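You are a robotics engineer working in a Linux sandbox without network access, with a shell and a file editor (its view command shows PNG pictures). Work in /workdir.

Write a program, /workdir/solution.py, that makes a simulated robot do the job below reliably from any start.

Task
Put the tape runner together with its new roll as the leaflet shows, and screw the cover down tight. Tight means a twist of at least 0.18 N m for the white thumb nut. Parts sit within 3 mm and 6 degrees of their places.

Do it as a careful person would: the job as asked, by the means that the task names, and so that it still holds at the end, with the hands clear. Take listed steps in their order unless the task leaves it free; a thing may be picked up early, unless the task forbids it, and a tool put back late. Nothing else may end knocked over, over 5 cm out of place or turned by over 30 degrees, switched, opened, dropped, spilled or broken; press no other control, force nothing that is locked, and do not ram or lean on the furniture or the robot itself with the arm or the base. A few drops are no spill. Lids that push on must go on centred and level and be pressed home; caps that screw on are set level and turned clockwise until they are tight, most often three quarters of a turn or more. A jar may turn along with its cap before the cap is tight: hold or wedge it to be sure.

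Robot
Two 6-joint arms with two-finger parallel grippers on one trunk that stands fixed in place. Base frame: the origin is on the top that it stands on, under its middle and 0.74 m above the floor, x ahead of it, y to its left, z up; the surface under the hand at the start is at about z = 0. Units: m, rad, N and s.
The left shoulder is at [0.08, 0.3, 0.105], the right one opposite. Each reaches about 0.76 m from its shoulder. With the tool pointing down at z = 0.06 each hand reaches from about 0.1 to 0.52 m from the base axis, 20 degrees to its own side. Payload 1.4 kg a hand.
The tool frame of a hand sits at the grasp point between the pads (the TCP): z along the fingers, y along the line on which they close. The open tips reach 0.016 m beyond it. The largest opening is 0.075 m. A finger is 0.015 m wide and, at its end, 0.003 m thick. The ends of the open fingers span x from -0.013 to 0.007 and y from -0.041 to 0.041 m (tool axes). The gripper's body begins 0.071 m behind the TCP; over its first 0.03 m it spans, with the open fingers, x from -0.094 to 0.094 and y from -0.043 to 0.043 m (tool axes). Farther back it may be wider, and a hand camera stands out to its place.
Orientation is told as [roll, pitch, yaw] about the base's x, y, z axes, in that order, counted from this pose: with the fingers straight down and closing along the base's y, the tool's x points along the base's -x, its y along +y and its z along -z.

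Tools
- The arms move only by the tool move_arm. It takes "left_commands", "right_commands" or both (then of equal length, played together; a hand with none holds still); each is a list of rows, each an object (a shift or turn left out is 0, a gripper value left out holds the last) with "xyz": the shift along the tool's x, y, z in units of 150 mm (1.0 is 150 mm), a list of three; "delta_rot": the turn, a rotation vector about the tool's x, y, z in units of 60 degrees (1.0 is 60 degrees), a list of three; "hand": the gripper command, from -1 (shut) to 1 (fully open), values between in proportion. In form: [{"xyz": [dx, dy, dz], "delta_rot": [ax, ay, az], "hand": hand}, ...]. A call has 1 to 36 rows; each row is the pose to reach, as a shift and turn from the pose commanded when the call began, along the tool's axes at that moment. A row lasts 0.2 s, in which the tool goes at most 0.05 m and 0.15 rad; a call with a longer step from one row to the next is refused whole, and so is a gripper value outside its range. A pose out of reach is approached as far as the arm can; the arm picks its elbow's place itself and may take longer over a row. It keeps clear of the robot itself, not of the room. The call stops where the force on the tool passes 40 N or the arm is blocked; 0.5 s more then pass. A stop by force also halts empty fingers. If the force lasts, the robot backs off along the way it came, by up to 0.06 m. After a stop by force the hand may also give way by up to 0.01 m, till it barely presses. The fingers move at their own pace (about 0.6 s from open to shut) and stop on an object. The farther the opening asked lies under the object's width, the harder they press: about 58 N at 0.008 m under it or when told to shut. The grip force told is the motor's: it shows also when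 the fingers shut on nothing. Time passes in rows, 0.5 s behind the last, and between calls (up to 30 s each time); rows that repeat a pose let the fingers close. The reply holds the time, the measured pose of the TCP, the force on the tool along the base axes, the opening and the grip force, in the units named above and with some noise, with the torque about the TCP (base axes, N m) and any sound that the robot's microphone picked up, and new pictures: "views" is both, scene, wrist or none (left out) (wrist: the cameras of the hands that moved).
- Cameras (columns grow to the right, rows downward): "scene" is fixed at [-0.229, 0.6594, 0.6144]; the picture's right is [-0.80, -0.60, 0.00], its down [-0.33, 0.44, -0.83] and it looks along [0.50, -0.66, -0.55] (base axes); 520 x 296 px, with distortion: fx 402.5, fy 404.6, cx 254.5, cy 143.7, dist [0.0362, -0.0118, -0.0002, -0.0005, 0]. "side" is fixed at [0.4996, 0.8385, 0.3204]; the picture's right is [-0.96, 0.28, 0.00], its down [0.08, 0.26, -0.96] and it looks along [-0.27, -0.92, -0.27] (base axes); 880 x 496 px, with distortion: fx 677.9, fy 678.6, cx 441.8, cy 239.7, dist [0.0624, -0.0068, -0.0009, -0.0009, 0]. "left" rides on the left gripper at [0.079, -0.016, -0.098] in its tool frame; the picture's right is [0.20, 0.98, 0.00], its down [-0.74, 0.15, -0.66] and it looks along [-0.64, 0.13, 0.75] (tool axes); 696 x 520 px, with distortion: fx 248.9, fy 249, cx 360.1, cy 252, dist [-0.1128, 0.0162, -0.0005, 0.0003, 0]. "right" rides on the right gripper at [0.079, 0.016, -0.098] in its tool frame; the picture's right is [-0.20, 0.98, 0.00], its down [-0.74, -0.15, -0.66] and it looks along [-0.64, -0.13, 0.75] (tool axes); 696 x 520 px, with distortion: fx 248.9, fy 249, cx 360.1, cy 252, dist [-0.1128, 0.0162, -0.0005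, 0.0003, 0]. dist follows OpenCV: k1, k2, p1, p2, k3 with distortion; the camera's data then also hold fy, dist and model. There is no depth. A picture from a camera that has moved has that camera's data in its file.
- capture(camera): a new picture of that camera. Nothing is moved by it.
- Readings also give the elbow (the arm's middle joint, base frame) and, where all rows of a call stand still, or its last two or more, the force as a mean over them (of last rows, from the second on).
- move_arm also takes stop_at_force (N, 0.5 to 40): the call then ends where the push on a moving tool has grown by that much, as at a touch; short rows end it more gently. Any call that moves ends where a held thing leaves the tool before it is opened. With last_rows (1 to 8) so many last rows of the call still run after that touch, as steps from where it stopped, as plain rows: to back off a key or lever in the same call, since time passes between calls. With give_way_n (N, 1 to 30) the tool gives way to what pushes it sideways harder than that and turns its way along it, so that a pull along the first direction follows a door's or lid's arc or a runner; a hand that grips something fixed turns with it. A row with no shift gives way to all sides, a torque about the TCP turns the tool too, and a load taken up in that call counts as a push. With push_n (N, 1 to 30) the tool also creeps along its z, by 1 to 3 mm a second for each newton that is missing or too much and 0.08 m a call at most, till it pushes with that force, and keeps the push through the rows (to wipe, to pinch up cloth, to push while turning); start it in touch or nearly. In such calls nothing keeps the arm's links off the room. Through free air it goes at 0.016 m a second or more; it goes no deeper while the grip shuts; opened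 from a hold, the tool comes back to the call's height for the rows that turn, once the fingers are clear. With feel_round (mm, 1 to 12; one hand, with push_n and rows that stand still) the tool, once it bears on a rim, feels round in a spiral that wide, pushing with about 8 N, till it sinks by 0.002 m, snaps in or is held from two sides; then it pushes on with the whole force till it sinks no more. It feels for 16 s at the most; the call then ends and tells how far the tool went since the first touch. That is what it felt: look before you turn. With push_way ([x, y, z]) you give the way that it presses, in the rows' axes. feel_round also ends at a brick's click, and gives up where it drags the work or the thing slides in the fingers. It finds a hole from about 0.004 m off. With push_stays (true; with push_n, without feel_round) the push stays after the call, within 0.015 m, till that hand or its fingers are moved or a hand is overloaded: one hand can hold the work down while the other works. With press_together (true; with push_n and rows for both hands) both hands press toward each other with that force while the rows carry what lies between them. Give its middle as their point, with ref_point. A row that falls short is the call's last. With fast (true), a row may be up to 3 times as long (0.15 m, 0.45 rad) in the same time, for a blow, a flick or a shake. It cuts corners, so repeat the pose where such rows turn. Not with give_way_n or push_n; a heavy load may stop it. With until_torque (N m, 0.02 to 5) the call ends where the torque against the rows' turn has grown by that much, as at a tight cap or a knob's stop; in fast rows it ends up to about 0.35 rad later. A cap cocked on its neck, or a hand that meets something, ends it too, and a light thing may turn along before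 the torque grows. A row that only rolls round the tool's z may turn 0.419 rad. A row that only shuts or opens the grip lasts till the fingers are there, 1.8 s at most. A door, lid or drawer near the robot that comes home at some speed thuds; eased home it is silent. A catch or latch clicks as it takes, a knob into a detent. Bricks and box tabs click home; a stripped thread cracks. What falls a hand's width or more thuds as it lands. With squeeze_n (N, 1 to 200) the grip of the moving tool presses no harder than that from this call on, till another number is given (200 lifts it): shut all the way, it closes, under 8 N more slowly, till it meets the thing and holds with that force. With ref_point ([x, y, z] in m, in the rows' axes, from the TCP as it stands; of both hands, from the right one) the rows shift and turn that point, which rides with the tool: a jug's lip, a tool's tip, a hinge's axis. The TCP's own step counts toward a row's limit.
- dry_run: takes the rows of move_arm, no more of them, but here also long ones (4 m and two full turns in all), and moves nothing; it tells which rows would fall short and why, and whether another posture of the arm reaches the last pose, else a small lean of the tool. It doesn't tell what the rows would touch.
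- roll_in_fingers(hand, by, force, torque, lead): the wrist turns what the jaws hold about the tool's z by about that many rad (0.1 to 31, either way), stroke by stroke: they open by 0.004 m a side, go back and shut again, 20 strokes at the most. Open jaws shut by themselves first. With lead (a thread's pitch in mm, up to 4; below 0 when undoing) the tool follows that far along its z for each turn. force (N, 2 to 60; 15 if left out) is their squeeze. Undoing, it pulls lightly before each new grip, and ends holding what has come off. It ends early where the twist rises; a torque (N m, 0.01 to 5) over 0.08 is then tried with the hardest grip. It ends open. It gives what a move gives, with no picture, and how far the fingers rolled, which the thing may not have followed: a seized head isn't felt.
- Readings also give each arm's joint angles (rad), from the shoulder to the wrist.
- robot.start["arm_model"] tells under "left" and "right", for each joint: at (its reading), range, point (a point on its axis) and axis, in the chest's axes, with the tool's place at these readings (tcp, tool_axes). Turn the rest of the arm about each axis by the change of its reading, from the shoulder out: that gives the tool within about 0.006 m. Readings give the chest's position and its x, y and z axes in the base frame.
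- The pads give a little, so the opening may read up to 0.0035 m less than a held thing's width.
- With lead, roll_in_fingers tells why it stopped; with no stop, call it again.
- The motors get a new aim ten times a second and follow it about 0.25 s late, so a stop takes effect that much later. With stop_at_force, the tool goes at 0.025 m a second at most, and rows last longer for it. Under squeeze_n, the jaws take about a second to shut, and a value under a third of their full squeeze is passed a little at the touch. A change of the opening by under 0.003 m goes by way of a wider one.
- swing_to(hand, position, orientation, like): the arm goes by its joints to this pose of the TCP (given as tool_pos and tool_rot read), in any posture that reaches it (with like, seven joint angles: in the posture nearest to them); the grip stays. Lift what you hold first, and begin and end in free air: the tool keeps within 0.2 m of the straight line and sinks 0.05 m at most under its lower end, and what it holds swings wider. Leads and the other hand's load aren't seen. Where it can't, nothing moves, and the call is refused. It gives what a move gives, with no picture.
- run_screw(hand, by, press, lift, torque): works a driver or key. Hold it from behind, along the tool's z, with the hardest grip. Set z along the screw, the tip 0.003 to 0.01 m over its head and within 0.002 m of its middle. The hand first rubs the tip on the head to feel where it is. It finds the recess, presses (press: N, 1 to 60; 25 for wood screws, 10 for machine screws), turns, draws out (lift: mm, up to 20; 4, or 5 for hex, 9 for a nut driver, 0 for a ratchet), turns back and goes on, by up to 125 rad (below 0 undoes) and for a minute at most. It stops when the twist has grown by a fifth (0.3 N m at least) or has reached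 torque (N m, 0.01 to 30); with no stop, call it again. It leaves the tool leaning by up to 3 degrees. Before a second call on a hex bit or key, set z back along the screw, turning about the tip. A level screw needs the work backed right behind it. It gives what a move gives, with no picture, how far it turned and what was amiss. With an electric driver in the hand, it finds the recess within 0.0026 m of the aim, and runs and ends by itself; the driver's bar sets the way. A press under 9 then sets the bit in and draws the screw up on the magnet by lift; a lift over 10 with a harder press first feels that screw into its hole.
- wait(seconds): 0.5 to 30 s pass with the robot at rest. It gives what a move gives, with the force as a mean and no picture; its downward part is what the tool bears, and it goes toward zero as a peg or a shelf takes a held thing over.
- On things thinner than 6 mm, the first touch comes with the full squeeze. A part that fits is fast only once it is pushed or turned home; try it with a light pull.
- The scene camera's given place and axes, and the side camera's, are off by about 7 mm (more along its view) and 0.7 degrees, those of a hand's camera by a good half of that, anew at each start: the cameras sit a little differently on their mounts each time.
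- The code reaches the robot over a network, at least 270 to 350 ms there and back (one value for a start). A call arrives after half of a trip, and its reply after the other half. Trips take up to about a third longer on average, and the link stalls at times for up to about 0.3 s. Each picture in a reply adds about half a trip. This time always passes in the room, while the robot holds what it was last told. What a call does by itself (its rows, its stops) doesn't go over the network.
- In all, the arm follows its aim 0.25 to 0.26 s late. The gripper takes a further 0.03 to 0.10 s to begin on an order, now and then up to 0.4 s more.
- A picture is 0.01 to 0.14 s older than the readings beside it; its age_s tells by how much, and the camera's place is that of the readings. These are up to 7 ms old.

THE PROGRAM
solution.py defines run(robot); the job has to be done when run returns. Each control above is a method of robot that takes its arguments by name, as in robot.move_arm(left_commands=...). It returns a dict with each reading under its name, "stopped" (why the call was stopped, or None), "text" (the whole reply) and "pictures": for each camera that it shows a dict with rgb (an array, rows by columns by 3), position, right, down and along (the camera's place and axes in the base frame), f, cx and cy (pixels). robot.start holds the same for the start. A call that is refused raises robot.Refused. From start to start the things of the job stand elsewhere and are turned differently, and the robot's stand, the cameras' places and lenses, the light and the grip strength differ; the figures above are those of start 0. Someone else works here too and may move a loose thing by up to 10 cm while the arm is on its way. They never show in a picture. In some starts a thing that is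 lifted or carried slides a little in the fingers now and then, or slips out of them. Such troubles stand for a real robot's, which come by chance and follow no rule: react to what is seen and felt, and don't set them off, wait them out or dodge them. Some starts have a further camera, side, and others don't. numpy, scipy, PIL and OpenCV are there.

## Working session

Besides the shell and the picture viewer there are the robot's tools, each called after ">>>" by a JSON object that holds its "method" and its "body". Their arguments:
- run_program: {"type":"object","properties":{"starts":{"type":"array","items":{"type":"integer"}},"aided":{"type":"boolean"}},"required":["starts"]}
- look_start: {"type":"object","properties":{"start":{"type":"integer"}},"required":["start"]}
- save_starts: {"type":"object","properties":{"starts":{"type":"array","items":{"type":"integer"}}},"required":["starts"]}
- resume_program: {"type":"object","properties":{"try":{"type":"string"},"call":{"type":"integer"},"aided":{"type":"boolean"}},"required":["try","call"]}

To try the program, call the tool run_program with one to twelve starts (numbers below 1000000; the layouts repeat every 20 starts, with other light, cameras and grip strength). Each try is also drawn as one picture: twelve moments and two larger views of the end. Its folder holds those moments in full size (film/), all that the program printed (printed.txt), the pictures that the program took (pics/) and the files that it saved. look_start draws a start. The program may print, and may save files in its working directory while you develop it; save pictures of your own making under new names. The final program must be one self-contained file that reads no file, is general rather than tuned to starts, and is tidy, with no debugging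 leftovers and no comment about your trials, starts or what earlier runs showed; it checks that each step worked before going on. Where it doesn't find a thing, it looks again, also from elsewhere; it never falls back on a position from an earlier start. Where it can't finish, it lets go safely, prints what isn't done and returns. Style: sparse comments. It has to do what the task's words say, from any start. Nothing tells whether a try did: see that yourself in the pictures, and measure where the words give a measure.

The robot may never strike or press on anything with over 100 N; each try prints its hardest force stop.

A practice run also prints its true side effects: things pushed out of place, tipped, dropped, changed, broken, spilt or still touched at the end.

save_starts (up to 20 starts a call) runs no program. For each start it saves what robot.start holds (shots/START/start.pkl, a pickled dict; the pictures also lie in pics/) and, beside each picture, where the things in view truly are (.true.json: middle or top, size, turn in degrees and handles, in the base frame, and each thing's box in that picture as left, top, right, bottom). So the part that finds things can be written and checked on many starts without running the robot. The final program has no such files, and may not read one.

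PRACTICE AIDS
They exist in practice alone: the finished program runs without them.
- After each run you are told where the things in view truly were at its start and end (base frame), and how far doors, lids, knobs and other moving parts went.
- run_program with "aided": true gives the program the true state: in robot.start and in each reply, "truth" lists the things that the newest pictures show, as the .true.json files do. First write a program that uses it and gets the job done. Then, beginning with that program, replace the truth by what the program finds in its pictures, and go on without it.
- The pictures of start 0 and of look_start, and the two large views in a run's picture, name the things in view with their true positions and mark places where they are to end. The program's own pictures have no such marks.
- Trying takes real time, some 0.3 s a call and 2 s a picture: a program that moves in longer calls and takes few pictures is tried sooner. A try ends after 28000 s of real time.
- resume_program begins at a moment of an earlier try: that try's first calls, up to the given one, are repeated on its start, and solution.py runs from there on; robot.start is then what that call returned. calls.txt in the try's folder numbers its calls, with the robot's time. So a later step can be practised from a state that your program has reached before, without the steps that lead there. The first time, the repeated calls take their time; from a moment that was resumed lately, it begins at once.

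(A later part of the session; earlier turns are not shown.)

```bash
cd /workdir; cat src/i_job.py src/z_run.py
```

```text
# ---------------------------------------------------------------- the job

# In the leaflet's order: the pin that a part goes on, the height of its seat, and
# the heights of its foot at which it meets something that guides it (mm).
SEATS = {"small wheel": ("drive", 5.2, [26.4]), "large wheel": ("post", 5.2, [48.5]),
         "spool": ("drive", 9.2, [30.2]), "tape roll": ("post", 9.2, [48.5, 30.2]),
         "guide roller": ("guide", 4.6, [26.4]), "nose roller": ("nose", 4.6, [26.4]),
         "cover": ("post", 5.2, [20.5, 9]), "thumb nut": ("post", 41.4, [48.5])}
THREAD = 5.5 * MM
# The twist to reach beyond that of running down (N m), and the push that keeps the runner from turning along (N).
TIGHT, PUSH = 0.31, 22


class Assembler(Handler):
    def __init__(self, robot):
        super().__init__(robot)
        self.parts = [next(t for t in self.things if t.name == name) for name in SEATS]
        self.fitted, self.fittings, self.misses, self.tight, self.running = 0, 0, 0, False, [0.05]

    @property
    def base(self):
        """What shows of the runner."""
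        return self.cover if self.case.parent is self.cover else self.case

    def seat(self, part):
        pin, height, _ = SEATS[part.name]
        return self.case.pose @ shift(*np.array([*PINS[pin][:2], height]) * MM)

    def mouths(self, part):
        """How far over its seat a part meets its guides."""
        return (np.array(SEATS[part.name][2]) - SEATS[part.name][1]) * MM

    def rise(self, part):
        return max(self.mouths(part)[0] + 0.008, 0.033 * (part is self.cover))

    def seating(self, part):
        return [(0, lambda G: self.seat(part) if slant(G) < 27 * DEG else None)]

    def misfit(self, part):
        """Where a part is, seen from its seat, leaving out the spin of a round one."""
        T = inv(self.seat(part)) @ part.pose
        return frame(between(UP, T[:3, 2]), T[:3, 3]) if part.shape.round else T

    def seated(self, part):
        """A part that was pushed home again and again may seem a little higher; the cover will tell."""
        error, high = untwist(self.misfit(part)), np.clip(1.5 * self.fittings, 2.5, 5.5) * MM
        most = (3.5 * MM, 1.9 * MM, 3 * DEG) if part is self.cover else (2.5 * MM, high, 6 * DEG)
        return norm(error[:2]) < most[0] and -8 * MM < error[2] < most[1] and norm(error[3:]) < most[2]

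    def over_seat(self, hand, height, offset=(0, 0)):
        part, seat = hand.load, self.seat(hand.load)
        return self.holding(hand, seat @ shift(*offset, height) @ inv(self.misfit(part)) @ inv(seat) @ part.pose)

    def sight(self, hand, base):
        """Measures a held part against what it goes on, as far as that shows."""
        seen = self.study(hand, self.picture(hand), [hand.load, base])
        for thing in (hand.load, base):
            if thing and thing not in seen:
                thing.stale = True
                raise Setback(f"the {thing.name} is not in sight")

    def nudge(self, hand, height, offset=(0, 0), step=0.004):
        self.glide(hand, self.over_seat(hand, height, offset), step, rest=2)
        self.sight(hand, None if hand.load is self.cover else self.base)

    def line_up(self, hand, height):
        ends = np.array([PINS["post"], PINS["nose"]]) * MM * [hand.load is self.cover, 0, 0]
        for tries in range(4):
            T = self.misfit(hand.load)
            if (norm((apply(T, ends) - ends)[:, :2], axis=1).max() < (0.8 + 0.15 * tries) * MM
                    and T[2, 3] < height + 4 * MM and tilt(T) < 1.5 * DEG):
                return
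            self.nudge(hand, height)

    def thread(self, hand):
        """Lowers a part onto its pin, feeling a little to the sides where it does not go."""
        part = hand.load
        for mouth in self.mouths(part):
            depth = max(mouth - 7 * MM, -MM)
            for offset in [(0, 0), (0, 0), *ring(1.2 * MM, sides=5)[[0, 2, 4, 1, 3]]]:
                self.line_up(hand, mouth + 3 * MM)
                self.nudge(hand, depth, offset, 0.002)
                if self.misfit(part)[2, 3] < (mouth + max(depth, 0)) / 2:
                    break
                self.nudge(hand, mouth + 4 * MM)
            else:
                raise Setback(f"the {part.name} does not go on")
        self.glide(hand, self.over_seat(hand, -0.5 * MM), 0.002, rest=2)

    def present(self, hand, target):
        """Brings a held part over its seat. The cover stops beside it first, to see the case."""
        part = hand.load
        goal = self.holding(hand, lifted(target, self.rise(part)))
        if part is self.cover:
            asides = filter(hand.reaches, [shift(*offset, 0.018) @ goal for offset in ring(0.075, sides=12)])
            self.travel(hand, max(asides, key=lambda T: self.share(hand, self.case, T), default=goal))
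            self.sight(hand, self.case)
            goal = self.over_seat(hand, self.rise(part))
        self.travel(hand, goal)
        self.sight(hand, None if part is self.cover else self.base)
        if norm(self.misfit(part)[:2, 3]) > 0.012:
            raise Setback("the runner has moved")

    def fit_part(self, hand):
        """Puts a held part on. Returns whether there was a way."""
        part = hand.load
        self.locate(self.base)
        _, target = self.placing(hand, part, inv(part.local), self.seating(part), self.rise(part))
        if target is None:
            return False
        self.present(hand, target)
        self.thread(hand)
        self.fittings += 1
        self.release(hand, doubt([0.7 * MM, 0.7 * MM, 2 * MM], [0.03, 0.03, 0.01]))
        self.withdraw(hand)
        self.study(hand, self.picture(hand), [part, self.base])
        return True

    def clear(self, point, possible, but=None):
        """Picks up the neighbour of a point without which a step is possible, or else the nearest."""
        def rank(thing):
            thing.known = False
            helps = possible()
            thing.known = True
            return not helps, norm(thing.middle - point) - thing.shape.radius

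        near = [t for t in self.loose(but) if t is not self.base and norm(t.middle - point) < 0.13 + t.shape.radius]
        for thing in sorted(near, key=rank):
            self.reserved = [self.outline(thing, thing.pose)]
            if self.take(thing, partial(self.spots, thing)):
                return
        self.margin = MARGIN / 4
        raise Setback("there is too little room")

    def free_sites(self):
        return [(cost, lambda G, T=T: T) for cost, T, blockers in self.sites() if not blockers][:60]

    def take_case(self):
        """Picks up the case to lay it flat and in reach, or first what is in the way of that."""
        for _, site, blockers in self.sites()[:1]:
            self.reserved = [self.outline(self.case, site)]
            if any(self.take(thing, partial(self.spots, thing)) for thing in blockers):
                return
        self.reserved = []
        if not (self.take(self.case, self.free_sites) or self.take(self.case, partial(self.spots, self.case))):
            self.clear(self.case.middle, lambda: self.plan(self.case, self.free_sites, 0.02)[1])

    def ways_on(self, part):
        """The (hand, grasp) by which a part could be put on its seat."""
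        ways = [(hand, grasp(part.shape, yaw, pitch * DEG))
                for pitch, yaw, hand in product((0, -16), (0, np.pi)[:2 - part.shape.round], self.hands)]
        return [(hand, G) for hand, G in ways
                if self.placing(hand, part, G, self.seating(part), self.rise(part))[1] is not None]

    def take_part(self, part):
        """Picks up a part for its seat, or to lay it handier, or picks up what is in the way."""
        if self.take(part, partial(self.seating, part), self.rise(part)):
            return
        ways = self.ways_on(part)
        if not ways:
            self.clear(self.seat(part)[:3, 3], partial(self.ways_on, part), part)
        elif not self.take(part, partial(self.spots, part, ways)):
            self.clear(part.middle, lambda: any(self.pickups(hand, part) for hand in self.hands), part)

    def strokes(self):
        """The hand for the nut, and its grasps along the longest clockwise stroke."""
        best, centre = (0, None, []), shift(*self.nut.pose[:3, 3])
        for pitch, hand in product((0, -8, -16, -24), self.hands):
            obstacles, cloud = self.obstacles(hand, self.nut, others=False), hand_cloud(gape(self.nut.shape))
            radial, run = heading(self.nut.middle - hand.arm.waist), []
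            for yaw in radial + np.arange(75, -76, -7.5) * DEG:
                G = grasp(self.nut.shape, yaw, pitch * DEG, 1.5 * MM)
                cost = self.access(hand, obstacles, cloud, centre @ G, -0.012)
                run = run + [(cost, G)] if cost < np.inf else []
                merit = len(run) > 6 and len(run) / (1 - pitch / 8) - np.mean([cost for cost, _ in run])
                if merit > best[0]:
                    best = merit, hand, [G for _, G in run[:len(run) - (len(run) - 1) % 4]]
        if best[1] is None:
            raise Setback("the thumb nut is out of reach")
        return best[1:]

    def grip_nut(self, hand, G):
        """Takes hold of the nut on its post. Returns the frame about whose z it turns."""
        for _ in range(2):
            if not self.look(hand, self.nut, self.cover) and self.nut.stale:
                raise Setback("the thumb nut is not in sight")
            goal = shift(*self.nut.pose[:3, 3]) @ G
            near = distance(hand.pose, goal) < 5 * MM
            hand.settle(goal, MM, 2)
            if near:
                break
        hand.grip(0)
        if abs(hand.opening - self.nut.shape.width + MM) > 3 * MM:
            self.leave_nut(hand)
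            raise Setback("the thumb nut is not gripped squarely")
        return shift(*self.nut.pose[:2, 3], (hand.pose @ inv(G))[2, 3])

    def leave_nut(self, hand, moved=(0, 0)):
        hand.follow([hand.pose], pressing=True)
        hand.grip(gape(self.nut.shape))
        self.cover.local = shift(*moved) @ self.cover.local
        self.cover.loosen(doubt([1.5 * MM, 1.5 * MM, 0], [0, 0, 0.04 + norm(moved) / 0.05]))
        self.nut.loosen(doubt([0.2 * MM, 0.2 * MM, 0.6 * MM], [0.01, 0.01, 0]))
        self.nut.stale = self.cover.stale = True

    def nut_down(self):
        return self.misfit(self.nut)[2, 3] < 2.2 * MM - THREAD

    def run_nut(self, hand, poses, depth, torque):
        if hand.follow([lifted(T, -depth) for T in poses], pressing=True, until_torque=torque):
            self.running.append(hand.torque[2])

    def snug(self, hand, poses):
        """Bears on the nut and turns it, in small steps once it gets stiff. Returns whether it got tight."""
        depth, free, twists = 8 * MM, hand.force[2], []
        for k, T in enumerate(poses[:1] + poses):
            if not hand.follow([lifted(T, -depth)], rest=3, pressing=True):
                break
            depth = min(depth + np.clip((PUSH - hand.force[2] + free) / 2500, -3 * MM, 4 * MM), 16 * MM)
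            twists.append(hand.torque[2] - np.median(self.running))
            twist_now, sliding = np.mean(twists[-2:]), norm((hand.pose - T)[:2, 3]) > 6 * MM
            if k > 2 and twist_now > TIGHT - 0.06 * sliding:
                print(f"The thumb nut takes {twist_now:.2f} N m more than in running down.")
                return True
            if sliding:
                break
            if k == 3 and twist_now < 0.08:
                self.run_nut(hand, poses[k:], depth, 0.25)
                break
        return False

    def tighten(self):
        """Runs the nut down stroke by stroke until it is tight."""
        self.locate(self.cover)
        hand, grasps = self.strokes()
        self.travel(hand, shift(*self.nut.pose[:3, 3]) @ grasps[0] @ shift(z=-0.02), gape(self.nut.shape))
        for _ in range(11 * 48 // (len(grasps) - 1)):
            axis = self.grip_nut(hand, grasps[0])
            poses, gripped = [axis @ G for G in grasps], hand.pose @ inv(grasps[0])
            if self.nut_down():
                self.tight = self.snug(hand, poses)
            else:
                self.run_nut(hand, poses[:1] + poses, 4 * MM, 0.4)
            done = np.argmin([norm(hand.pose[:3, :3] - G[:3, :3]) for G in grasps])
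            moved = (hand.pose @ inv(grasps[done]) - gripped)[:2, 3]
            moved *= ramp(norm(moved), 3 * MM, 6 * MM)
            self.leave_nut(hand, moved)
            if self.tight:
                break
            self.move(hand, [shift(*moved) @ T for T in poses[done::-1]], rest=2)
        self.withdraw(hand)
        self.look(hand, self.nut, self.cover)
        self.tight &= self.nut_down()
        if not self.tight:
            raise Setback("the thumb nut is not down and tight")

    def unload(self, hand, part):
        """Fits what a hand holds if that is due and can be done, and else puts it down."""
        thing, self.misses = hand.load, self.misses + 1
        if not (thing is part and self.misses < 4 and self.fit_part(hand)
                or thing is self.case and self.put_down(hand, self.free_sites())
                or thing is part and self.put_down(hand, self.spots(part, self.ways_on(part)))
                or self.put_down(hand, self.spots(thing))):
            raise Setback(f"there is no place for the {thing.name}")
        self.misses, self.reserved = 0, []

    def sited(self):
        return self.fitted > 0 or self.case.parent is None and self.siting(self.case.pose) < 2

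    def step(self):
        """Does the next thing that the job needs."""
        if not self.board.known:
            return self.survey()
        for thing in self.things:
            if not thing.known and not thing.missed:
                thing.missed = True
                self.locate(thing)
        part = self.parts[self.fitted] if self.fitted < len(self.parts) else None
        for hand in self.hands:
            if hand.load:
                return self.unload(hand, part if self.sited() else None)
        self.misses = 0
        self.locate(self.base)
        if not self.sited():
            return self.take_case()
        if not part:
            return self.tighten()
        self.locate(part)
        if not self.seated(part):
            return self.take_part(part)
        if part is self.cover:
            self.case.attach(part)
        else:
            part.attach(self.case)
        self.fitted, self.fittings, self.margin = self.fitted + 1, 0, MARGIN

    def attempt(self, action, *arguments):
        """Returns whether an action went without a setback."""
        self.shifted = None
        try:
            action(*arguments)
        except (Setback, self.robot.Refused) as setback:
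            print(f"Setback: {setback}.")
            return False
        return True

    def work(self):
        setbacks = 0
        for _ in range(100):
            fitted = self.fitted
            if not self.attempt(self.step):
                setbacks += 1
                for hand in self.hands:
                    if setbacks > 1:
                        hand.balked.append(hand.pose)
                    self.attempt(self.recover, hand)
            if self.fitted > fitted:
                setbacks = 0
            if self.tight or setbacks > 7:
                return

    def stand_clear(self):
        for hand in self.hands:
            if hand.load:
                self.attempt(self.put_down, hand, self.spots(hand.load))
            if hand.load:
                self.attempt(self.let_go, hand)
            if self.board.known:
                self.attempt(self.park, hand)


def run(robot):
    job = Assembler(robot)
    job.work()
    job.stand_clear()
    if job.tight:
        print("The tape runner is put together and its cover is screwed down tight.")
    else:
        left = [f"fitting the {part.name}" for part in job.parts[job.fitted:]]
        print("Not done:", ", ".join(left + ["tightening the thumb nut"]))
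```

```bash
cd /workdir; cat src/e_hand.py; cat dev/mock.py
```

```text
# ---------------------------------------------------------------- hands

OPEN = 0.075
PARK = (0.22, 0.34, 15, 0)
PINCH = np.array([-2.5, 0, 10]) * MM
# What the camera sees of each finger's outline: x, distance from the pad's plane, z.
FINGER_LINES = {
    -1: [(-39.9, 24.88, -61.65), (5.21, 25.22, -61.45), (5.18, 25.27, -53.65), (5.27, 7.65, -11.59),
         (4.95, 2.8, 16.67), (4.66, 0.01, 15.88), (-10.7, -0.29, 9.73)],
    1: [(-52.1, 2.17, -35.91), (-7.44, -0.23, 14.35), (4.24, 0.31, 16.52), (5.41, 2.64, 15.98),
        (5.69, 7.24, -11.54), (5.13, 23.24, -48.34), (3.74, 24.77, -65.98)]}
FINGER = [Solid(np.vstack([box((-7.5,), (0, 2.8), (14.5,)), box((5,), (0, 2.8), (16.5,)),
                           box((-30, 5.5), (0, 7.6), (-11.5,))])),
          Solid(np.vstack([box((-30, 5.5), (0, 7.6), (-11.5,)), box((-65, 6), (0, 26), (-50, -64))]))]
FINGER_CLOUD = np.vstack([FINGER[0].surface(3), FINGER[1].surface(8)])
BODY = [Solid(box((-97, 14), (-47, 47), (-60, -112))), Solid(prism(ring(38, (-43, 0), 12), -112, -260))]
CAMERA = Solid(box((58, 100), (-40, 40), (-76, -118)))
BODY_CLOUD = np.vstack([solid.surface(18) for solid in BODY + [CAMERA]])
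# The wall shelves, the walls and the layer of things on the table, as boxes in the board's frame.
ROOM = np.array([[(0.092, 0.338, 0.32), (1, 1, 1)], [(0.092, -1, 0.32), (1, -0.338, 1)],
                 [(-1, -1, 0), (1, -0.635, 1)], [(0.33, -1, 0), (1, 1, 1)], [(-1, -1, -1), (1, 1, 0.048)]])
# The gripper as balls (x, y, z, radius) and the arm's foot as a box, as the robot keeps them apart.
BALLS = np.array([(88, 19, -146, 27), (78, 22, -100, 16), (-43, 0, -140, 35), (-43, 0, -55, 47)] + [
    (x, side * y, z, radius) for side in (-1, 1)
    for x, y, z, radius in ((-3, 34, -66, 23), (0, 28, -36, 19), (4, 22, 1, 14))]) * MM
FOOT = np.array([11, 81, 58]) * MM
PLAY = np.array([0.18, 0.1, 0.1, 0.15, 0.2, 0.2]) * DEG


class Setback(Exception):
    """A step went wrong in a way that calls for a new look and a new plan."""


def jaw_command(opening):
    return float(np.clip(2 * opening / OPEN - 1, -1, 1))


def hand_cloud(opening):
    finger = FINGER_CLOUD + [0, opening / 2, 0]
    return np.vstack([finger, finger * [1, -1, 1], BODY_CLOUD])


def straight(start, end, step=0.012):
    move = untwist(inv(start) @ end)
    count = int(max(norm(move[:3]) / step, norm(move[3:]) / 0.1)) + 1
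    return [start @ twist(move * (i + 1) / count) for i in range(count)]


class Hand:
    """An arm with its gripper. Its pose is the true one, as far as the filter knows it."""

    def __init__(self, robot, side, board):
        self.robot, self.side, self.board, self.filter = robot, side, board, board.filter
        self.mirror = 1 if side == "left" else -1
        start = robot.start
        chest = frame(orthogonal(start["chest axes"]), start["chest position"])
        self.arm = Kinematics(start["arm_model"][side], chest)
        self.offsets, self.play, self.base = np.zeros(6), np.zeros(6), np.eye(4)
        self.filter.enrol(self, np.r_[np.full(6, 1.7 * DEG), PLAY, spread(6 * MM, 0.3 * DEG)])
        self.q, self.load, self.lens = self.arm.home, None, View(start["pictures"][side])
        self.read(start)
        self.mount = self.calibrate(self.lens)
        self.aim, self.trail, self.balked = self.reading, [self.pose], []
        self.parked = self.balls(self.joints(self.lookout(*PARK))[0])

    def read(self, reply):
        self.reply = reply
        self.stopped = reply.get("stopped") or "out of reach" * ("hand out of reach" in reply.get("text", ""))
        self.opening = reply[self.side + "_grip_width"]
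        self.force, self.torque = (np.array(reply[self.side + key]) for key in ("_wrist_force", "_torque"))
        R = Rotation.from_euler("xyz", reply[self.side + "_tool_rot"]).as_matrix() @ TOOL_DOWN
        self.reading = frame(R, reply[self.side + "_tool_pos"])
        q = self.arm.inverse(self.reading)[0]
        travel, self.q = np.abs(q - self.q), q
        self.filter.covariance[self.slots[:6], self.slots[:6]] += travel * (0.1 * DEG) ** 2
        self.shake(np.exp(-(travel / 0.007) ** 2))

    def shake(self, kept):
        """The joints' play keeps only this share of what it was."""
        slots = self.slots[6:12]
        self.filter.rewrite(slots, kept[:, None] * self.filter.select(slots), PLAY * np.sqrt(1 - kept ** 2))
        self.play = self.play * kept
        self.nudge(np.zeros(18))

    def nudge(self, step):
        self.offsets, self.play = self.offsets + step[:6], self.play + step[6:12]
        self.base = self.base @ twist(step[12:])
        self.reached, self.rates, _ = self.arm.forward(self.q + self.offsets + self.play)
        self.pose = self.base @ self.reached

    def jacobian(self):
        return np.hstack([self.rates, self.rates, carry(self.reached)]) @ self.filter.select(self.slots)

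    def joints(self, T):
        """The readings at which the tool would be at T, and how far they are from a limit."""
        q, slack = self.arm.inverse(inv(self.base) @ T)
        q = q - self.offsets - self.play
        return q, min(slack, (q - self.arm.low).min(), (self.arm.high - q).min())

    def balls(self, q):
        """The arm as balls: 10 from the shoulder to the elbow, 7 on to the wrist, then the gripper."""
        T, _, places = self.arm.forward(q)
        X = np.vstack([np.linspace(places[1], places[2], 10), np.linspace(places[2], places[3], 7)[1:],
                       places[4], apply(T, BALLS[:, :3] * [1, -self.mirror, 1])])
        return X, np.r_[np.full(10, 0.039), np.full(7, 0.045), BALLS[:, 3]]

    def leeway(self, q):
        """How far the forearm is from the shelves, the walls and the table's things."""
        X = apply(inv(self.board.pose) @ self.base, self.balls(q + self.offsets)[0][10:17])
        return outside(X[:, None], ROOM[:, 0], ROOM[:, 1]).min() - 0.045

    def headroom(self, q):
        """How far the arm is from the room, from itself and from the parked other arm."""
        X, radii = self.balls(q)
        own = cdist(X[17:], X[:8]) - radii[17:, None] - radii[:8]
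        foot = outside(X[17:] - self.arm.waist * [1, 1, 0], -FOOT, FOOT) - radii[17:] - 0.02
        other = cdist(X, self.parked[0] * [1, -1, 1]) - radii[:, None] - self.parked[1] - 0.03
        return min(self.leeway(q), own.min(), foot.min(), other.min())

    def lookout(self, x, y, yaw, pitch):
        return frame(tool_axes(yaw * DEG * self.mirror, pitch * DEG), (x, y * self.mirror, 0.14))

    def reaches(self, T):
        q, slack = self.joints(T)
        return slack > 0.035 and self.headroom(q) > 0

    def arc(self, start, end):
        """The way from pose to pose on which all joints turn evenly."""
        begin, last = (self.joints(T)[0] + self.offsets + self.play for T in (start, end))
        way = [self.base @ self.arm.forward(q)[0] for q in np.linspace(begin, last, 9)]
        steps = [untwist(inv(a) @ b) for a, b in zip(way, way[1:])]
        count = int(8 * max(max(norm(s[:3]) / 0.028, norm(s[3:]) / 0.125) for s in steps)) + 1
        return [self.base @ self.arm.forward(q)[0] for q in np.linspace(begin, last, count + 1)[1:]]

    def follow(self, poses, opening=None, rest=1, pressing=False, **options):
        """Moves through the poses, one a row. Returns whether nothing stopped it.

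        Unless it is pressing on something, it makes up for part of the joints' sag.
        """
        joints = [self.joints(T)[0] for T in poses]
        if self.board.known and min(map(self.leeway, joints)) < min(self.leeway(self.q), 0) - 8 * MM:
            self.balked.append(poses[-1])
            raise Setback(f"the {self.side} arm would come too near the furniture")
        self.trail, aims = [self.pose] + poses, [self.arm.forward(q)[0] for q in joints]
        aims += aims[-1:] * rest
        self.aim = self.aim @ twist(0.25 * (not pressing) * untwist(inv(self.aim) @ self.reading))
        while aims:
            part, aims = aims[:36], aims[36:]
            steps = [untwist(inv(self.aim) @ T) for T in part]
            rows = [{"xyz": (s[:3] / 0.15).tolist(), "delta_rot": (s[3:] / (60 * DEG)).tolist()} for s in steps]
            if opening is not None:
                rows[0]["hand"] = jaw_command(opening)
            self.read(self.robot.move_arm(**{self.side + "_commands": rows}, **options))
            self.aim = self.reading if self.stopped else part[-1]
            if self.stopped:
                return False
        return True

    def slide(self, goal, step=0.012, **options):
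        return self.follow(straight(self.pose, goal, step), **options)

    def back_off(self):
        """Goes back a little along the way on which it was stopped, and shuns that way's end from now on."""
        self.balked.append(self.trail[-1])
        reached = np.argmin([distance(self.pose, T) for T in self.trail])
        self.slide(self.trail[max(reached - 2, 0)], 0.006)

    def settle(self, goal, within=0.7 * MM, tries=3):
        for _ in range(tries):
            error = untwist(inv(self.pose) @ goal)
            if norm(error[:3]) < within and norm(error[3:]) < within / 0.07:
                break
            if not self.slide(goal):
                return False
        return True

    def grip(self, opening, **options):
        rows = [{"hand": jaw_command(opening)}] * 2
        self.read(self.robot.move_arm(**{self.side + "_commands": rows}, **options))

    def raised(self, T, height):
        """The pose T brought up to that height, leaning outward where the arm needs it."""
        if T[2, 3] >= height:
            return T
        outward = unit((T[:3, 3] - self.arm.waist) * [1, 1, 0])
        for lean in np.arange(0, 50, 4) * DEG:
            up = frame(rot(cross(outward, UP) * lean) @ T[:3, :3], np.r_[T[:2, 3], height])
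            if self.reaches(up):
                return up
        return None

    def solids(self, T=None):
        T, half = self.pose if T is None else T, self.opening / 2
        fingers = [T @ shift(y=half), T @ shift(y=-half) @ np.diag([1.0, -1, 1, 1])]
        return [(F, solid) for F in fingers for solid in FINGER] + [(T, solid) for solid in BODY]

    def calibrate(self, view):
        """Finds where the camera sits on the gripper from the fingers' outlines."""
        points, tangents = [], []
        for side, line in FINGER_LINES.items():
            line = (np.array(line) * MM + [0, self.opening / 2, 0]) * [1, side * self.mirror, 1]
            for a, b in zip(line, line[1:]):
                share = np.linspace(0, 1, int(norm(b - a) / (2.5 * MM)) + 4)[1:-1, None]
                points.append(a + share * (b - a))
                tangents.append(np.tile(unit(b - a) * self.mirror, (len(share), 1)))
        points, tangents = np.vstack(points), np.vstack(tangents)
        T = inv(view.told) @ self.reading
        fit = Fit(view, T, doubt(4 * MM, 0.005, T),
                  lambda T: ([Trace(view, T, points, tangents, finger_edge)], 1))
        return inv(fit.T)
# kinematic mock: the planner on made-up layouts, with perfect sight. mock.py FIRST LAST [v]
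import sys,json,time,io,contextlib,traceback
exec(open('/workdir/dev/lib.py').read())
np.set_printoptions(precision=1,suppress=True,linewidth=200)
L=json.load(open('/workdir/dev/layouts.json'));START=pickle.load(open('/workdir/shots/1000/start.pkl','rb'))
class Robot:
    start=START
    class Refused(Exception): pass
def settle(sc,t,xy,yaw,rng):
    sh=t.shape;R=rot(UP*yaw)
    if 'roller' in t.name and rng.random()<.15: R=R@rot([np.pi/2,0,0])
    for _ in range(2):
        T=frame(R,np.r_[xy,0]-R@sh.middle);c=apply(T,sh.corners);T=lifted(T,-c[:,2].min());over=sc.overhang(c)
        if over.min()>0: return T
        com=apply(T,sh.middle*[.8,1,1])
        if sc.overhang(com)<0: return lifted(T,BOARD)
        if 'roller' in t.name: return None
        break
    loc=apply(inv(sc.board.pose),com);k=np.argmax(np.abs(loc[:2])-[.145,.3]);out=sc.board.pose[:3,k]*np.sign(loc[k])
    edge=com-out*sc.overhang(com);edge[2]=BOARD;T=lifted(T,BOARD)
    for a in np.arange(0,40,.25)*DEG:
        U=shift(*edge)@frame(rot(cross(UP,out)*a))@shift(*-edge)@T
        if apply(U,sh.corners)[:,2].min()<0: return U
def layout(sc,seed):
    rng=np.random.default_rng(seed);pick=lambda:L[str(rng.integers(20))]
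    b=np.array(pick()['board']['centre'][:2])+rng.normal(0,[.004,.02])
    sc.board.put(None,frame(rot(UP*rng.normal(0,.015)),np.r_[b,0]),np.zeros(6));sc.board.resting=True
    placed=[]
    for t in [sc.case,sc.cover]+sc.things[2:]:
        far=max(np.hypot(l[t.name]['centre'][0]-.06,abs(l[t.name]['centre'][1])-.3) for l in L.values())+.01
        for _ in range(999):
            l=pick();xy=np.array(l[t.name]['centre'][:2])+(b-l['board']['centre'][:2])*rng.random()+rng.normal(0,.035,2)
            T=settle(sc,t,xy,rng.uniform(0,2*np.pi),rng)
            if T is None or sc.reach((*xy,0)).min()>far or xy[0]<.14: continue
            c=apply(T,t.shape.cloud)
            if min(s.depth(apply(inv(F),c)).min() for F,s in sc.fixtures())<.022: continue
            if placed and min(sc.spacing(t,T,[sc.outline(o,o.pose) for o in placed]))<GAP: continue
            if placed and min(sc.spacing(o,o.pose,[sc.outline(t,T)])[0] for o in placed)<GAP: continue
            break
        else: raise RuntimeError
        t.put(None,T,np.zeros(6));t.resting=tilt(T)<.01 or tilt(T)>1.5;t.stale=True;placed.append(t)
GAP=.012
class Mock(Assembler):
    def picture(s,h): return None
    def detect(s,*a,**k): return True
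    def study(s,h,v,wanted=(),seek=False):
        seen={t for t in wanted if t and s.share(h,t,h.pose)>(.2 if t.shape.round else .1)}
        for t in seen: t.stale=False;t.known=True
        return seen
    def release(s,h,c):
        t=h.load;super().release(h,0*c);s.moves+=1
        if t.name in SEATS and norm(s.misfit(t)[:2,3])<.003: t.put(None,s.seat(t)@frame(s.misfit(t)[:3,:3].T)@inv(s.seat(t))@frame(t.pose[:3,:3],s.seat(t)[:3,3]),np.zeros(6))
        else:
            c=apply(t.pose,t.shape.corners);floor=BOARD*(s.overhang(t.middle)<0)
            R=t.pose[:3,:3]
            if tilt(t.pose)<3*DEG or not t.shape.round: R=between(R[:,2],UP)@R
            T=frame(R,t.middle-R@t.shape.middle);t.put(None,lifted(T,floor-apply(T,t.shape.corners)[:,2].min()),np.zeros(6))
        t.resting=True;print('  put',t.name,(t.middle*1000).round(),h.side)
    def tighten(s):
        s.locate(s.cover);h,g=s.strokes();s.travel(h,shift(*s.nut.pose[:3,3])@g[0]@shift(z=-.02),gape(s.nut.shape));s.tight=True;s.stroke=len(g)
def follow(h,poses,opening=None,rest=1,**o):
    js=[h.joints(T) for T in poses]
    if min(h.leeway(q) for q,_ in js)<min(h.leeway(h.q),0)-8*MM: h.balked.append(poses[-1]);raise Setback('furniture')
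    if opening: h.opening=opening
    h.trail=[h.pose]+poses;h.stopped=None
    ign=[t for t in SC.things if t.known and norm(apply(t.pose,t.shape.cloud)-apply(poses[-1],PINCH),axis=1).min()<.012 and not h.load]
    ob=SC.obstacles(h,*ign);cl=hand_cloud(h.opening)
    g=min(ob.gap(apply(T,cl)) for T in poses)
    if g<-2*MM: SC.hits.append((round(g*1000),sys._getframe(2).f_code.co_name,sys._getframe(3).f_code.co_name))
    if min(s for _,s in js)<-.01: SC.hits.append(('limit',round(min(s for _,s in js),3),sys._getframe(3).f_code.co_name))
    h.q=js[-1][0];h.nudge(np.zeros(18));h.aim=h.reading=h.pose;return True
def grip(h,opening,**o):
    if opening==0:
        t=h.load or min(SC.loose(),key=lambda t:norm(apply(t.pose,t.shape.grips)-apply(h.pose,PINCH),axis=1).min());opening=t.shape.width-MM
    h.opening=opening;h.stopped=None
Hand.follow,Hand.grip=follow,grip
def make(seed):
    global SC
    SC=sc=Mock(Robot());sc.filter.covariance[:]=0;sc.moves,sc.hits,sc.stroke=0,[],0
    for h in sc.hands: h.q=h.joints(h.lookout(*PARK))[0];h.nudge(np.zeros(18))
    layout(sc,seed);return sc
def draw(sc):
    im=np.full((620,1100,3),235,np.uint8);px=lambda X:np.c_[550-X[:,1]*1000+50,600-X[:,0]*1000].astype(np.int32)
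    cols=dict(board=(225,200,160),cover=(150,110,210),case=(190,160,230));cols.update({'large wheel':(50,110,220),'small wheel':(240,200,40),'tape roll':(255,255,255),'spool':(220,40,40),'guide roller':(30,160,60),'nose roller':(30,30,30),'thumb nut':(200,255,255)})
    for s in COLUMNS: cv2.fillConvexPoly(im,cv2.convexHull(px(s.corners[s.corners[:,2]<.14])),(120,120,120))
    for t in [sc.board,sc.case]+sc.things[2:]+[sc.cover]:
        h=cv2.convexHull(px(apply(t.pose,t.shape.corners)));cv2.fillConvexPoly(im,h,cols[t.name]);cv2.polylines(im,[h],True,(0,0,0))
        if tilt(t.pose)>.02: cv2.putText(im,'%.0f'%(tilt(t.pose)/DEG),tuple(px(t.middle[None])[0]+12),0,.5,(200,0,0))
    return im
if __name__=='__main__':
  for seed in range(int(sys.argv[1]),int(sys.argv[2])):
    t0=time.process_time();out=io.StringIO();sc=make(seed);first_=draw(sc)
    with contextlib.redirect_stdout(out):
        try: sc.work();sc.stand_clear()
        except Exception: traceback.print_exc(file=out)
    sets=[l[9:50] for l in out.getvalue().split('\n') if l.startswith('Setback')]
    print(seed,'OK' if sc.tight else 'FAIL',sc.fitted,'moves',sc.moves,'stroke',sc.stroke,'cpu',round(time.process_time()-t0),sc.hits[:4],sorted(set(sets)),len(sets),'CRASH'*('Traceback' in out.getvalue()),flush=True)
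    if len(sys.argv)>3: print(out.getvalue());save(np.vstack([first_,draw(sc)]))
```

```bash
cd /workdir; cat src/f_world.py
```

```text
# ---------------------------------------------------------------- the scene

BOARD = 8 * MM
CELL = 2.5 * MM
GROUND = np.stack(np.meshgrid(np.arange(0.04, 0.68, CELL), np.arange(-0.56, 0.68, CELL), indexing="ij"), -1)
LEAFLET = Solid(prism([(172, -270), (172, 270), (380, -270), (380, 270)], 0).tolist()
                + box((362, 380), (-270, 270), (265,)).tolist())
WALL = Solid(box((-500, 400), (-900, -640), (0, 500)))
TRUNK = Solid(np.vstack([prism(ring(80, (-10, 0), 16), 0, 70), prism(ring(50, (-130, 0), 16), 500)]))
COLUMNS = [TRUNK] + [Solid(corners) for y in (-300, 300) for corners in (
    prism(ring(42, (62, y), 12), 0, 130), box((22, 98), (y - 102, y + 102), (0, 22)))]
FREE = np.all([column.depth(np.insert(GROUND, 2, 0.01, 2)) > 4 * MM for column in COLUMNS], 0)
FIT_FLOOR = doubt(0.12 * MM, 0.15 * DEG)


def stencil(mark, yaw, slant):
    """Positive where a mark, seen at a slant, covers its mid plane, and negative round that."""
    mark = mark @ rot(UP * yaw).T
    outline = (mark[:, :2] + np.outer(mark[:, 2] - mark[:, 2].mean(), slant)) / CELL
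    half = int(np.abs(outline).max()) + 6
    corners = cv2.convexHull(np.round((outline[:, ::-1] + half) * 16).astype(np.int32))
    inside = cv2.fillConvexPoly(np.zeros((2 * half + 1,) * 2, np.float32), corners, 1, shift=4)
    band = cv2.dilate(inside, cv2.getStructuringElement(cv2.MORPH_ELLIPSE, (9, 9))) - inside
    return inside / inside.sum() - band / band.sum()


class Scene:
    """What is known of the hands and the things, kept up from the hands' pictures."""

    def __init__(self, robot):
        self.robot, self.filter, self.shifted = robot, Filter(), None
        self.board = Thing("board", project_board(), self.filter)
        self.hands = [Hand(robot, side, self.board) for side in ("left", "right")]
        self.things = [Thing(name, shape, self.filter) for name, shape in (
            ("cover", runner_cover()), ("case", runner_case()),
            ("large wheel", wheel(32, 12, 64, blue, leaving(blue))),
            ("small wheel", wheel(18, 8, 48, yellow, yellow_edge)),
            ("tape roll", tape_roll()), ("spool", tube(15, 8.6, 15, red, leaving(red), 10)),
            ("guide roller", tube(7, 3.6, 20, green, green_edge, 15)),
            ("nose roller", tube(9, 3.6, 20, black, dark_edge, 15)), ("thumb nut", thumb_nut()))]
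        self.cover, self.case, self.nut = self.things[0], self.things[1], self.things[-1]

    def fixtures(self):
        return [(self.board.pose, LEAFLET), (self.board.pose, WALL)] + [(np.eye(4), column) for column in COLUMNS]

    def overhang(self, X):
        """How far points lie outside the board's outline."""
        return (np.abs(apply(inv(self.board.pose), X)[..., :2]) - self.board.shape.mark[0, :2]).max(-1)

    def blockers(self, hand, but=None, pose=None):
        """What may hide a thing from a hand's camera, as (pose in the camera's frame, solid, margin)."""
        pose = hand.pose if pose is None else pose
        solids = [(T, solid, 1.2 * MM) for T, solid in hand.solids(pose)]
        for other in self.hands:
            if other is not hand:
                solids += [(T, solid, 8 * MM) for T, solid in other.solids() + [(other.pose, CAMERA)]]
        for thing in self.things:
            if thing.known and thing is not but and not (but and thing.rides(but)):
                inside = thing is self.case and but is not self.board
                T = pose @ thing.local if thing is hand.load else thing.pose
                solids += [(T, solid, 0.7 * MM) for solid in thing.shape.solids[2 * inside:]]
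        if but is not None and but is not self.board and but.known and self.overhang(but.middle) > 0:
            solids += [(T, solid, 0) for T, solid in self.board.solids()]
        back = inv(pose @ hand.mount)
        return [(back @ T, solid, margin) for T, solid, margin in solids]

    def tracer(self, hand, view, thing, pose=None):
        """Gives a thing's edges in sight for a pose in the camera's frame, with all that rides on it."""
        blockers, back = self.blockers(hand, thing, pose), inv((hand.pose if pose is None else pose) @ hand.mount)
        riders = [other for other in self.things if other.rides(thing)]
        if thing is self.cover and riders:
            riders = self.case.solids()[2:3] + self.nut.solids() * (self.nut in riders)
        else:
            riders = [placed for other in riders for placed in other.solids()]
        riders = [(inv(thing.pose) @ T, solid, 0.7 * MM) for T, solid in riders]
        alike = self.case.shape.solids[:2] if thing is self.cover and self.case.known else []

        def trace(T):
            case = T @ self.case.local if self.case.parent is thing else back @ self.case.pose
            return trace_shape(view, T, thing.shape, blockers + [(T @ X, *rest) for X, *rest in riders],
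                               [(case, solid, 1.5 * MM) for solid in alike])

        return trace

    def fit(self, hand, view, thing, T, covariance):
        return Fit(view, inv(hand.pose @ hand.mount) @ T, covariance + FIT_FLOOR,
                   self.tracer(hand, view, thing), thing.shape.noise)

    def relation(self, hand, thing):
        return thing.jacobian() - carry(inv(hand.pose) @ thing.pose) @ hand.jacobian()

    def measure(self, hand, view, thing, slack=0.0):
        return self.fit(hand, view, thing, thing.pose, self.filter.project(self.relation(hand, thing)) + slack)

    def accept(self, hand, thing, fit):
        self.filter.fuse(self.relation(hand, thing), fit.info, fit.pull, FIT_FLOOR)
        foot = self.case if self.case.parent is thing else thing
        if thing.parent is None and not thing.resting and not self.on_case(foot):
            thing.resting = self.rest(foot)
        # How a thing leans is not to be told from afar.
        thing.stale &= (thing.fallen or not thing.resting) and norm(fit.T[:3, 3]) > 0.17 + thing.shape.radius

    def on_case(self, thing, place=None):
        place = apply(inv(self.case.pose), thing.middle if place is None else place) * [1, 1, 0] + 2 * MM * UP
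        return thing is not self.case and self.case.known and self.case.shape.solids[0].depth(place) < 0

    def in_cover(self, thing, T):
        """The cover's dark mouth can pass for a roller."""
        place = apply(inv(self.cover.pose) @ T, thing.shape.middle)
        return thing.shape.reversible and self.cover.known and self.cover.shape.solids[0].depth(place) < 5 * MM

    def neighbour(self, thing, place):
        """How far a place is from the nearest other thing that is not in a hand."""
        return min([solid.depth(apply(inv(T), place)) for other in self.things
                    if other.known and other is not thing and not other.rides(thing) and other.parent not in self.hands
                    for T, solid in other.solids()], default=1)

    def propped(self, thing, T):
        """Whether a thing at T could lean on the board's edge or on a neighbour."""
        place, reach = apply(T, thing.shape.middle), thing.shape.radius + 6 * MM
        over = self.overhang(apply(T, thing.shape.corners))
        return over.min() < 6 * MM and over.max() > -6 * MM or self.neighbour(thing, place) < reach

    def rest(self, thing):
        """Takes in, and tells, whether a thing is flat on the ground or has only its lowest corner there."""
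        T, J, shape = thing.pose, thing.jacobian(), thing.shape
        R, posture = T[:3, :3], min((0, shape.side, np.pi), key=lambda angle: abs(angle - tilt(T)))
        lean, error = R[:2] @ J[3:], rotvec(between(R[:, 2], UP * np.cos(posture)))[:2]
        if posture == shape.side:
            lean, error = (unit(cross(R[:, 2], UP)) @ R @ J[3:])[None], np.array([tilt(T) - posture])
        corners = apply(T, shape.corners)
        over = self.overhang(corners)
        floors = [0.0] * int(over.max() > -5 * MM) + [BOARD] * int(over.min() < 5 * MM)

        def rise(point):
            return (R[2] @ carry(shift(*point))[:3] @ J)[None]

        most = 2.5 * np.sqrt(np.trace(self.filter.project(lean))) + norm(error)
        low = corners[:, 2].argmin()
        sinks = np.subtract(floors, corners[low, 2])
        if len(floors) == 2 and np.abs(sinks).max() < 2.7 * np.sqrt(self.filter.project(rise(shape.middle))[0, 0]):
            return False
        if len(floors) == 1 or most < 0.4 * BOARD / shape.radius:
            height = ((shape.middle - shape.corners) @ [np.sin(posture), 0, np.cos(posture)]).max() - thing.middle[2]
            sink = min(np.add(floors, height), key=abs)
            if self.filter.assume(np.vstack([lean, rise(shape.middle)]), np.r_[error, sink],
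                                  np.r_[np.full(len(error), 0.15 * DEG), 0.2 * MM], 16):
                return True
        self.filter.assume(rise(shape.corners[low]), np.array([min(sinks, key=abs)]), np.array([0.7 * MM]), 9)
        return False

    def ground_colours(self, hand, view, height):
        """The picture laid out on a level plane, and where it shows that plane."""
        X = np.dstack([GROUND, np.full(GROUND.shape[:2], height)])
        seen = apply(inv(hand.pose @ hand.mount), X)
        shown = FREE & view.shows(seen) & (norm(seen, axis=2) < 0.5)
        shown[shown] = ~hidden(seen[shown], self.blockers(hand)[:6])
        if self.board.known:
            local = apply(inv(self.board.pose), X)
            shown &= (local[..., 0] < 0.19) | (np.abs(local[..., 1]) > 0.27)
        return view.colours(view.pixels(seen)), shown

    def candidates(self, hand, view, thing, floor):
        """Poses on a floor at which a picture has the thing's mark."""
        shape, eye = thing.shape, (hand.pose @ hand.mount)[:3, 3]
        height = shape.mark[:, 2].mean() + floor
        colours, shown = self.ground_colours(hand, view, height)
        tint = shape.tint(colours)
        if any(other.rides(thing) for other in self.things):
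            on_board = self.overhang(np.dstack([GROUND, 0 * tint])) < -0.012
            tint = np.maximum(tint, 0.8 * on_board * (1 - wood(colours)))
        tint = ((tint - 0.5 * (not shape.round)) * shown).astype(np.float32)
        if shape.round:
            scores = cv2.filter2D(tint, -1, stencil(shape.mark, 0, (0, 0))) * shown
        else:
            scores = cv2.blur(tint, (25, 25))
        for other in self.things:
            if other.known and other is not thing and other.shape.round == shape.round and other.parent is None:
                scores[norm(GROUND - other.middle[:2], axis=2) < max(other.shape.radius * 0.7, 0.015)] = 0
        found = []
        while len(found) < 4 and scores.max() > 0.08:
            place = GROUND[np.unravel_index(scores.argmax(), scores.shape)]
            near = norm(GROUND - place, axis=2) < 1.5 * shape.radius
            scores[near] = 0
            if shape.round:
                found.append(shift(*place, floor))
                continue
            slant, matches = (place - eye[:2]) / (eye[2] - height), []
            for yaw in np.arange(36) * 10 * DEG:
                match = cv2.filter2D(tint, -1, stencil(shape.mark, yaw, slant)) * near
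                place = GROUND[np.unravel_index(match.argmax(), match.shape)]
                matches.append((match.max(), yaw, frame(rot(UP * yaw), np.r_[place, floor])))
            best = max(matches, key=first)
            flipped = max((m for m in matches if np.cos(m[1] - best[1]) < 0), key=first)
            found += [best[2], flipped[2]]
        return found

    def postures(self, hand, view, thing, T, thorough):
        """The best fit of a thing near T: upright, overturned or, where something may prop it, leaning."""
        shape, middle, best = thing.shape, shift(*thing.shape.middle), None
        guesses = [(0, 0, [0.015, 0.015, 0.02 if shape.round else 0.08])]
        if shape.round and thing.fallen or shape.reversible and shape.radius < 0.02:
            guesses += [(shape.side / DEG, azimuth, [0.03, 0.2, 0.02])
                        for azimuth in range(0, 180 if shape.reversible else 360, 30)]
            guesses += [(180, 0, [0.04, 0.04, 0.02])] * (not shape.reversible)
        if self.propped(thing, T):
            free = [0.15, 0.15, 0.02] if shape.round else [0.06, 0.06, 0.08]
            guesses.insert(1, (0, 0, free))
            for k, lean in enumerate((22, 45, 72) if shape.round else ()):
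                guesses += [(lean, azimuth + 30 * k, free) for azimuth in range(0, 360, 60)]
        for lean, azimuth, turn in guesses:
            guess = T @ middle @ frame(rot(UP * azimuth * DEG) @ rot([lean * DEG, 0, 0])) @ inv(middle)
            fit = self.fit(hand, view, thing, guess, doubt(6 * MM, turn, inv(middle)))
            fit.merit = fit.score * fit.quality * (1 - 0.004 * fit.surprise) * (1 - 0.06 * (turn[0] > 0.05))
            # From below the nut shows the edges of its top side, and its collar besides.
            fit.merit *= fit.groups / shape.groups * (1.2 if thing is self.nut and lean == 180 else 1)
            if best is None or fit.merit > best.merit:
                best = fit
            if best.quality < 0.15 or best.quality > 0.85 and not thorough and turn[0] > 0.05:
                break
        return best

    def detect(self, hand, view, thing, places=None, thorough=False):
        """Seeks a thing afresh in a picture."""
        if places is None:
            places = self.candidates(hand, view, thing, thing.pose[2, 3] if self.case.parent is thing else BOARD / 2)
            places += [T for floor in (0.025, 0.044) if thing.fallen for T in self.candidates(hand, view, thing, floor)
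                       if self.on_case(thing, apply(T, thing.shape.middle))]
        fits = [self.postures(hand, view, thing, T, thorough or thing.fallen) for T in places]
        camera = hand.pose @ hand.mount
        thing.glimpses += [(f.merit, camera @ f.T) for f in fits if f.quality > 0.3]
        fits = [f for f in fits if f.quality > 0.65 and f.merit > 0.35 and f.share > 0.45 and f.surprise < 30
                and f.groups == thing.shape.groups and not self.in_cover(thing, camera @ f.T)]
        if not fits:
            return False
        best = max(fits, key=lambda fit: fit.merit)
        T = camera @ best.T
        if thing.shape.reversible and T[:3, 2] @ (UP + 0.3 * thing.pose[:3, 2]) < 0:
            T = T @ thing.shape.flip
        if thing.shape.round:
            T[:3, :3] = between(thing.pose[:3, 2], T[:3, 2]) @ thing.pose[:3, :3]
        turn = 0.2 if self.propped(thing, T) or tilt(T) > 45 * DEG else 0.03
        thing.put(None, T, spread(10 * MM, [turn, turn, 0.02 if thing.shape.round else 0.1]))
        fit, thing.stale = self.fit(hand, view, thing, T, doubt(0.3 * MM, 0.01)), True
        if fit.count:
            self.accept(hand, thing, fit)
        return True

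    def slack(self, thing):
        """The covariance of a slip in the fingers, or of a push across the table."""
        T, shape = thing.pose, thing.shape
        if thing.parent in self.hands:
            return doubt([4 * MM, 0, 4 * MM], [0, 0.12, 0.02], shift(*-PINCH) @ thing.local)
        turn = 0.12 if shape.round else 0.06
        if not thing.resting and self.propped(thing, T):
            return doubt(4 * MM, [turn, turn, 0.06 * (not shape.round)], shift(*-shape.middle))
        yaw = turn * (not shape.round or tilt(T) > 45 * DEG)
        return doubt([4 * MM, 4 * MM, 0], [0, 0, yaw], shift(*-thing.middle) @ T)

    def track(self, hand, view, thing, wanted):
        """Measures a known thing in a picture. Returns whether the picture shows it."""
        fit, loose = self.measure(hand, view, thing), thing is not self.board and thing.parent is None
        least = 0.03 if thing is self.board else 0.5 if not wanted else 0.2 if thing.shape.round else 0.1
        gone = loose and fit.quality < 0.12 and fit.share > 0.15 and norm(fit.T[:3, 3]) < 0.4
        if fit.count < 15 or fit.share < least and not gone:
            return False
        good = fit.quality > (0.45 if thing.parent in self.hands or fit.surprise < 6 else 0.6) and fit.surprise < 25
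        if thing is not self.board and not (good and fit.quality > 0.8 and fit.surprise < 12):
            slack = self.slack(thing)
            wider = self.measure(hand, view, thing, slack)
            gone &= wider.quality < 0.4
            if wider.quality > max(0.6, fit.quality + 0.1 * good) and wider.share > (0.2 if wanted else 0.8):
                thing.loosen(slack)
                fit, good = wider, True
        if good:
            self.accept(hand, thing, fit)
        elif gone or loose and fit.share > 0.75 and (wanted or fit.quality < 0.25):
            good = self.detect(hand, view, thing)
            thing.known = good or fit.quality > 0.25
            if gone and not wanted and not thing.doubted:
                self.shifted, thing.doubted = thing, True
        return good

    def study(self, hand, view, wanted=(), seek=False):
        """Takes in a picture and returns the things that it shows."""
        seen = set()
        self.track(hand, view, self.board, False)
        for thing in sorted(self.things, key=lambda thing: thing in wanted):
            if thing is self.case and thing.parent is self.cover:
                continue
            if thing.known:
                shown = self.track(hand, view, thing, thing in wanted)
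            else:
                shown = (seek or thing in wanted) and self.detect(hand, view, thing)
            if shown:
                seen.add(thing)
        return seen

    def picture(self, hand):
        return View(self.robot.capture(camera=hand.side)["pictures"][hand.side])

    def look(self, hand, *wanted):
        """Takes a picture and tells whether it shows all the wanted things."""
        return self.study(hand, self.picture(hand), wanted) >= set(wanted)

    def find_board(self, shots):
        votes = np.zeros(GROUND.shape[:2], np.float32)
        for hand, reply, view in shots:
            hand.read(reply)
            colours, shown = self.ground_colours(hand, view, BOARD)
            votes += (wood(colours) - 0.3) * shown * (colours.min(-1) < 230 * view.gain)
        size = tuple(int(2 * half / CELL) for half in self.board.shape.mark[0, 1::-1])
        scores = cv2.blur(np.clip(votes, -0.5, 0.5), size, borderType=cv2.BORDER_CONSTANT)
        if scores.max() > 0.1:
            place = GROUND[np.unravel_index(scores.argmax(), scores.shape)]
            self.board.put(None, shift(*place), spread([0.012, 0.012, 1e-5], [1e-5, 1e-5, 2 * DEG]))
            self.board.resting = True
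        return self.board.known
```

```bash
cd /workdir; head -75 runs/046_start244/calls.txt | tr '\n' ';' | cut -c1-2500; echo; ls runs/046_start244/pics | grep png | head -40 | tr '\n' ' '; cat runs/046_start244/printed.txt; pgrep -fa mock; cat /tmp/m1.txt /tmp/m2.txt | wc -l; cat /tmp/m1.txt /tmp/m2.txt | grep FAIL | cut -c1-80
```

```text
1 3.1 s move_arm;2 3.5 s capture;3 7.2 s move_arm;4 7.6 s capture;5 10.6 s move_arm;6 10.9 s capture;7 14.7 s move_arm;8 15.0 s capture;9 28.2 s move_arm;10 30.0 s move_arm;11 30.4 s capture;12 32.2 s move_arm;13 32.6 s capture;14 34.5 s move_arm;15 34.8 s capture;16 36.9 s move_arm;17 41.1 s move_arm;18 41.5 s capture;19 43.5 s move_arm;20 43.8 s capture;21 46.5 s move_arm;22 46.8 s capture;23 50.1 s move_arm;24 51.5 s move_arm;25 53.3 s move_arm;26 53.8 s capture;27 60.7 s move_arm;28 61.0 s capture;29 62.9 s move_arm;30 63.2 s capture;31 65.1 s move_arm;32 65.4 s capture;33 67.2 s move_arm;34 68.6 s move_arm;35 71.3 s move_arm;36 72.5 s move_arm;37 74.8 s move_arm;38 75.1 s capture;39 83.1 s move_arm;40 83.4 s capture;41 85.3 s move_arm;42 85.6 s capture;43 87.5 s move_arm;44 87.9 s capture;45 89.7 s move_arm;46 91.2 s move_arm;47 93.8 s move_arm;48 95.0 s move_arm;49 97.3 s move_arm;50 97.6 s capture;51 105.4 s move_arm;52 105.7 s capture;53 107.7 s move_arm;54 108.0 s capture;55 109.9 s move_arm;56 110.3 s capture;57 112.2 s move_arm;58 113.7 s move_arm;59 116.3 s move_arm;60 117.5 s move_arm;61 119.3 s move_arm;62 119.6 s capture;63 124.6 s move_arm;64 125.0 s capture;65 126.7 s move_arm;66 127.1 s capture;67 128.9 s move_arm;68 129.2 s capture;69 131.4 s move_arm;70 137.7 s move_arm;71 138.0 s capture;72 140.1 s move_arm;73 140.4 s capture;74 143.1 s move_arm;75 143.4 s capture;

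000_left.png 000_right.png 000_scene.png 000_side.png 002_left.png 005_left.png 007_right.png 010_right.png 014_left.png 016_left.png 019_left.png 023_left.png 025_left.png 028_left.png 033_left.png 036_left.png 038_left.png 040_left.png 048_left.png 051_left.png 053_left.png 055_left.png 063_left.png 066_left.png 068_left.png 070_left.png 078_left.png 080_left.png 083_left.png 085_left.png 089_left.png 091_left.png 093_left.png 098_left.png 101_left.png 103_left.png 105_left.png 109_left.png 111_left.png 113_left.png Setback: the case is not gripped squarely.
Setback: the case is not gripped squarely.
Setback: the case is not gripped squarely.
The thumb nut takes 0.40 N m more than in running down.
The tape runner is put together and its cover is screwed down tight.
247
65 FAIL 5 moves 6 stroke 0 cpu 16 [(-19, 'recover', 'attempt'), (-19, 'recover',
182 FAIL 4 moves 6 stroke 0 cpu 34 [] ['there is too little room.'] 8 
223 FAIL 4 moves 10 stroke 0 cpu 57 [] ['there is too little room.'] 8 
245 FAIL 6 moves 8 stroke 0 cpu 38 [] ['there is too little room.'] 8 
```

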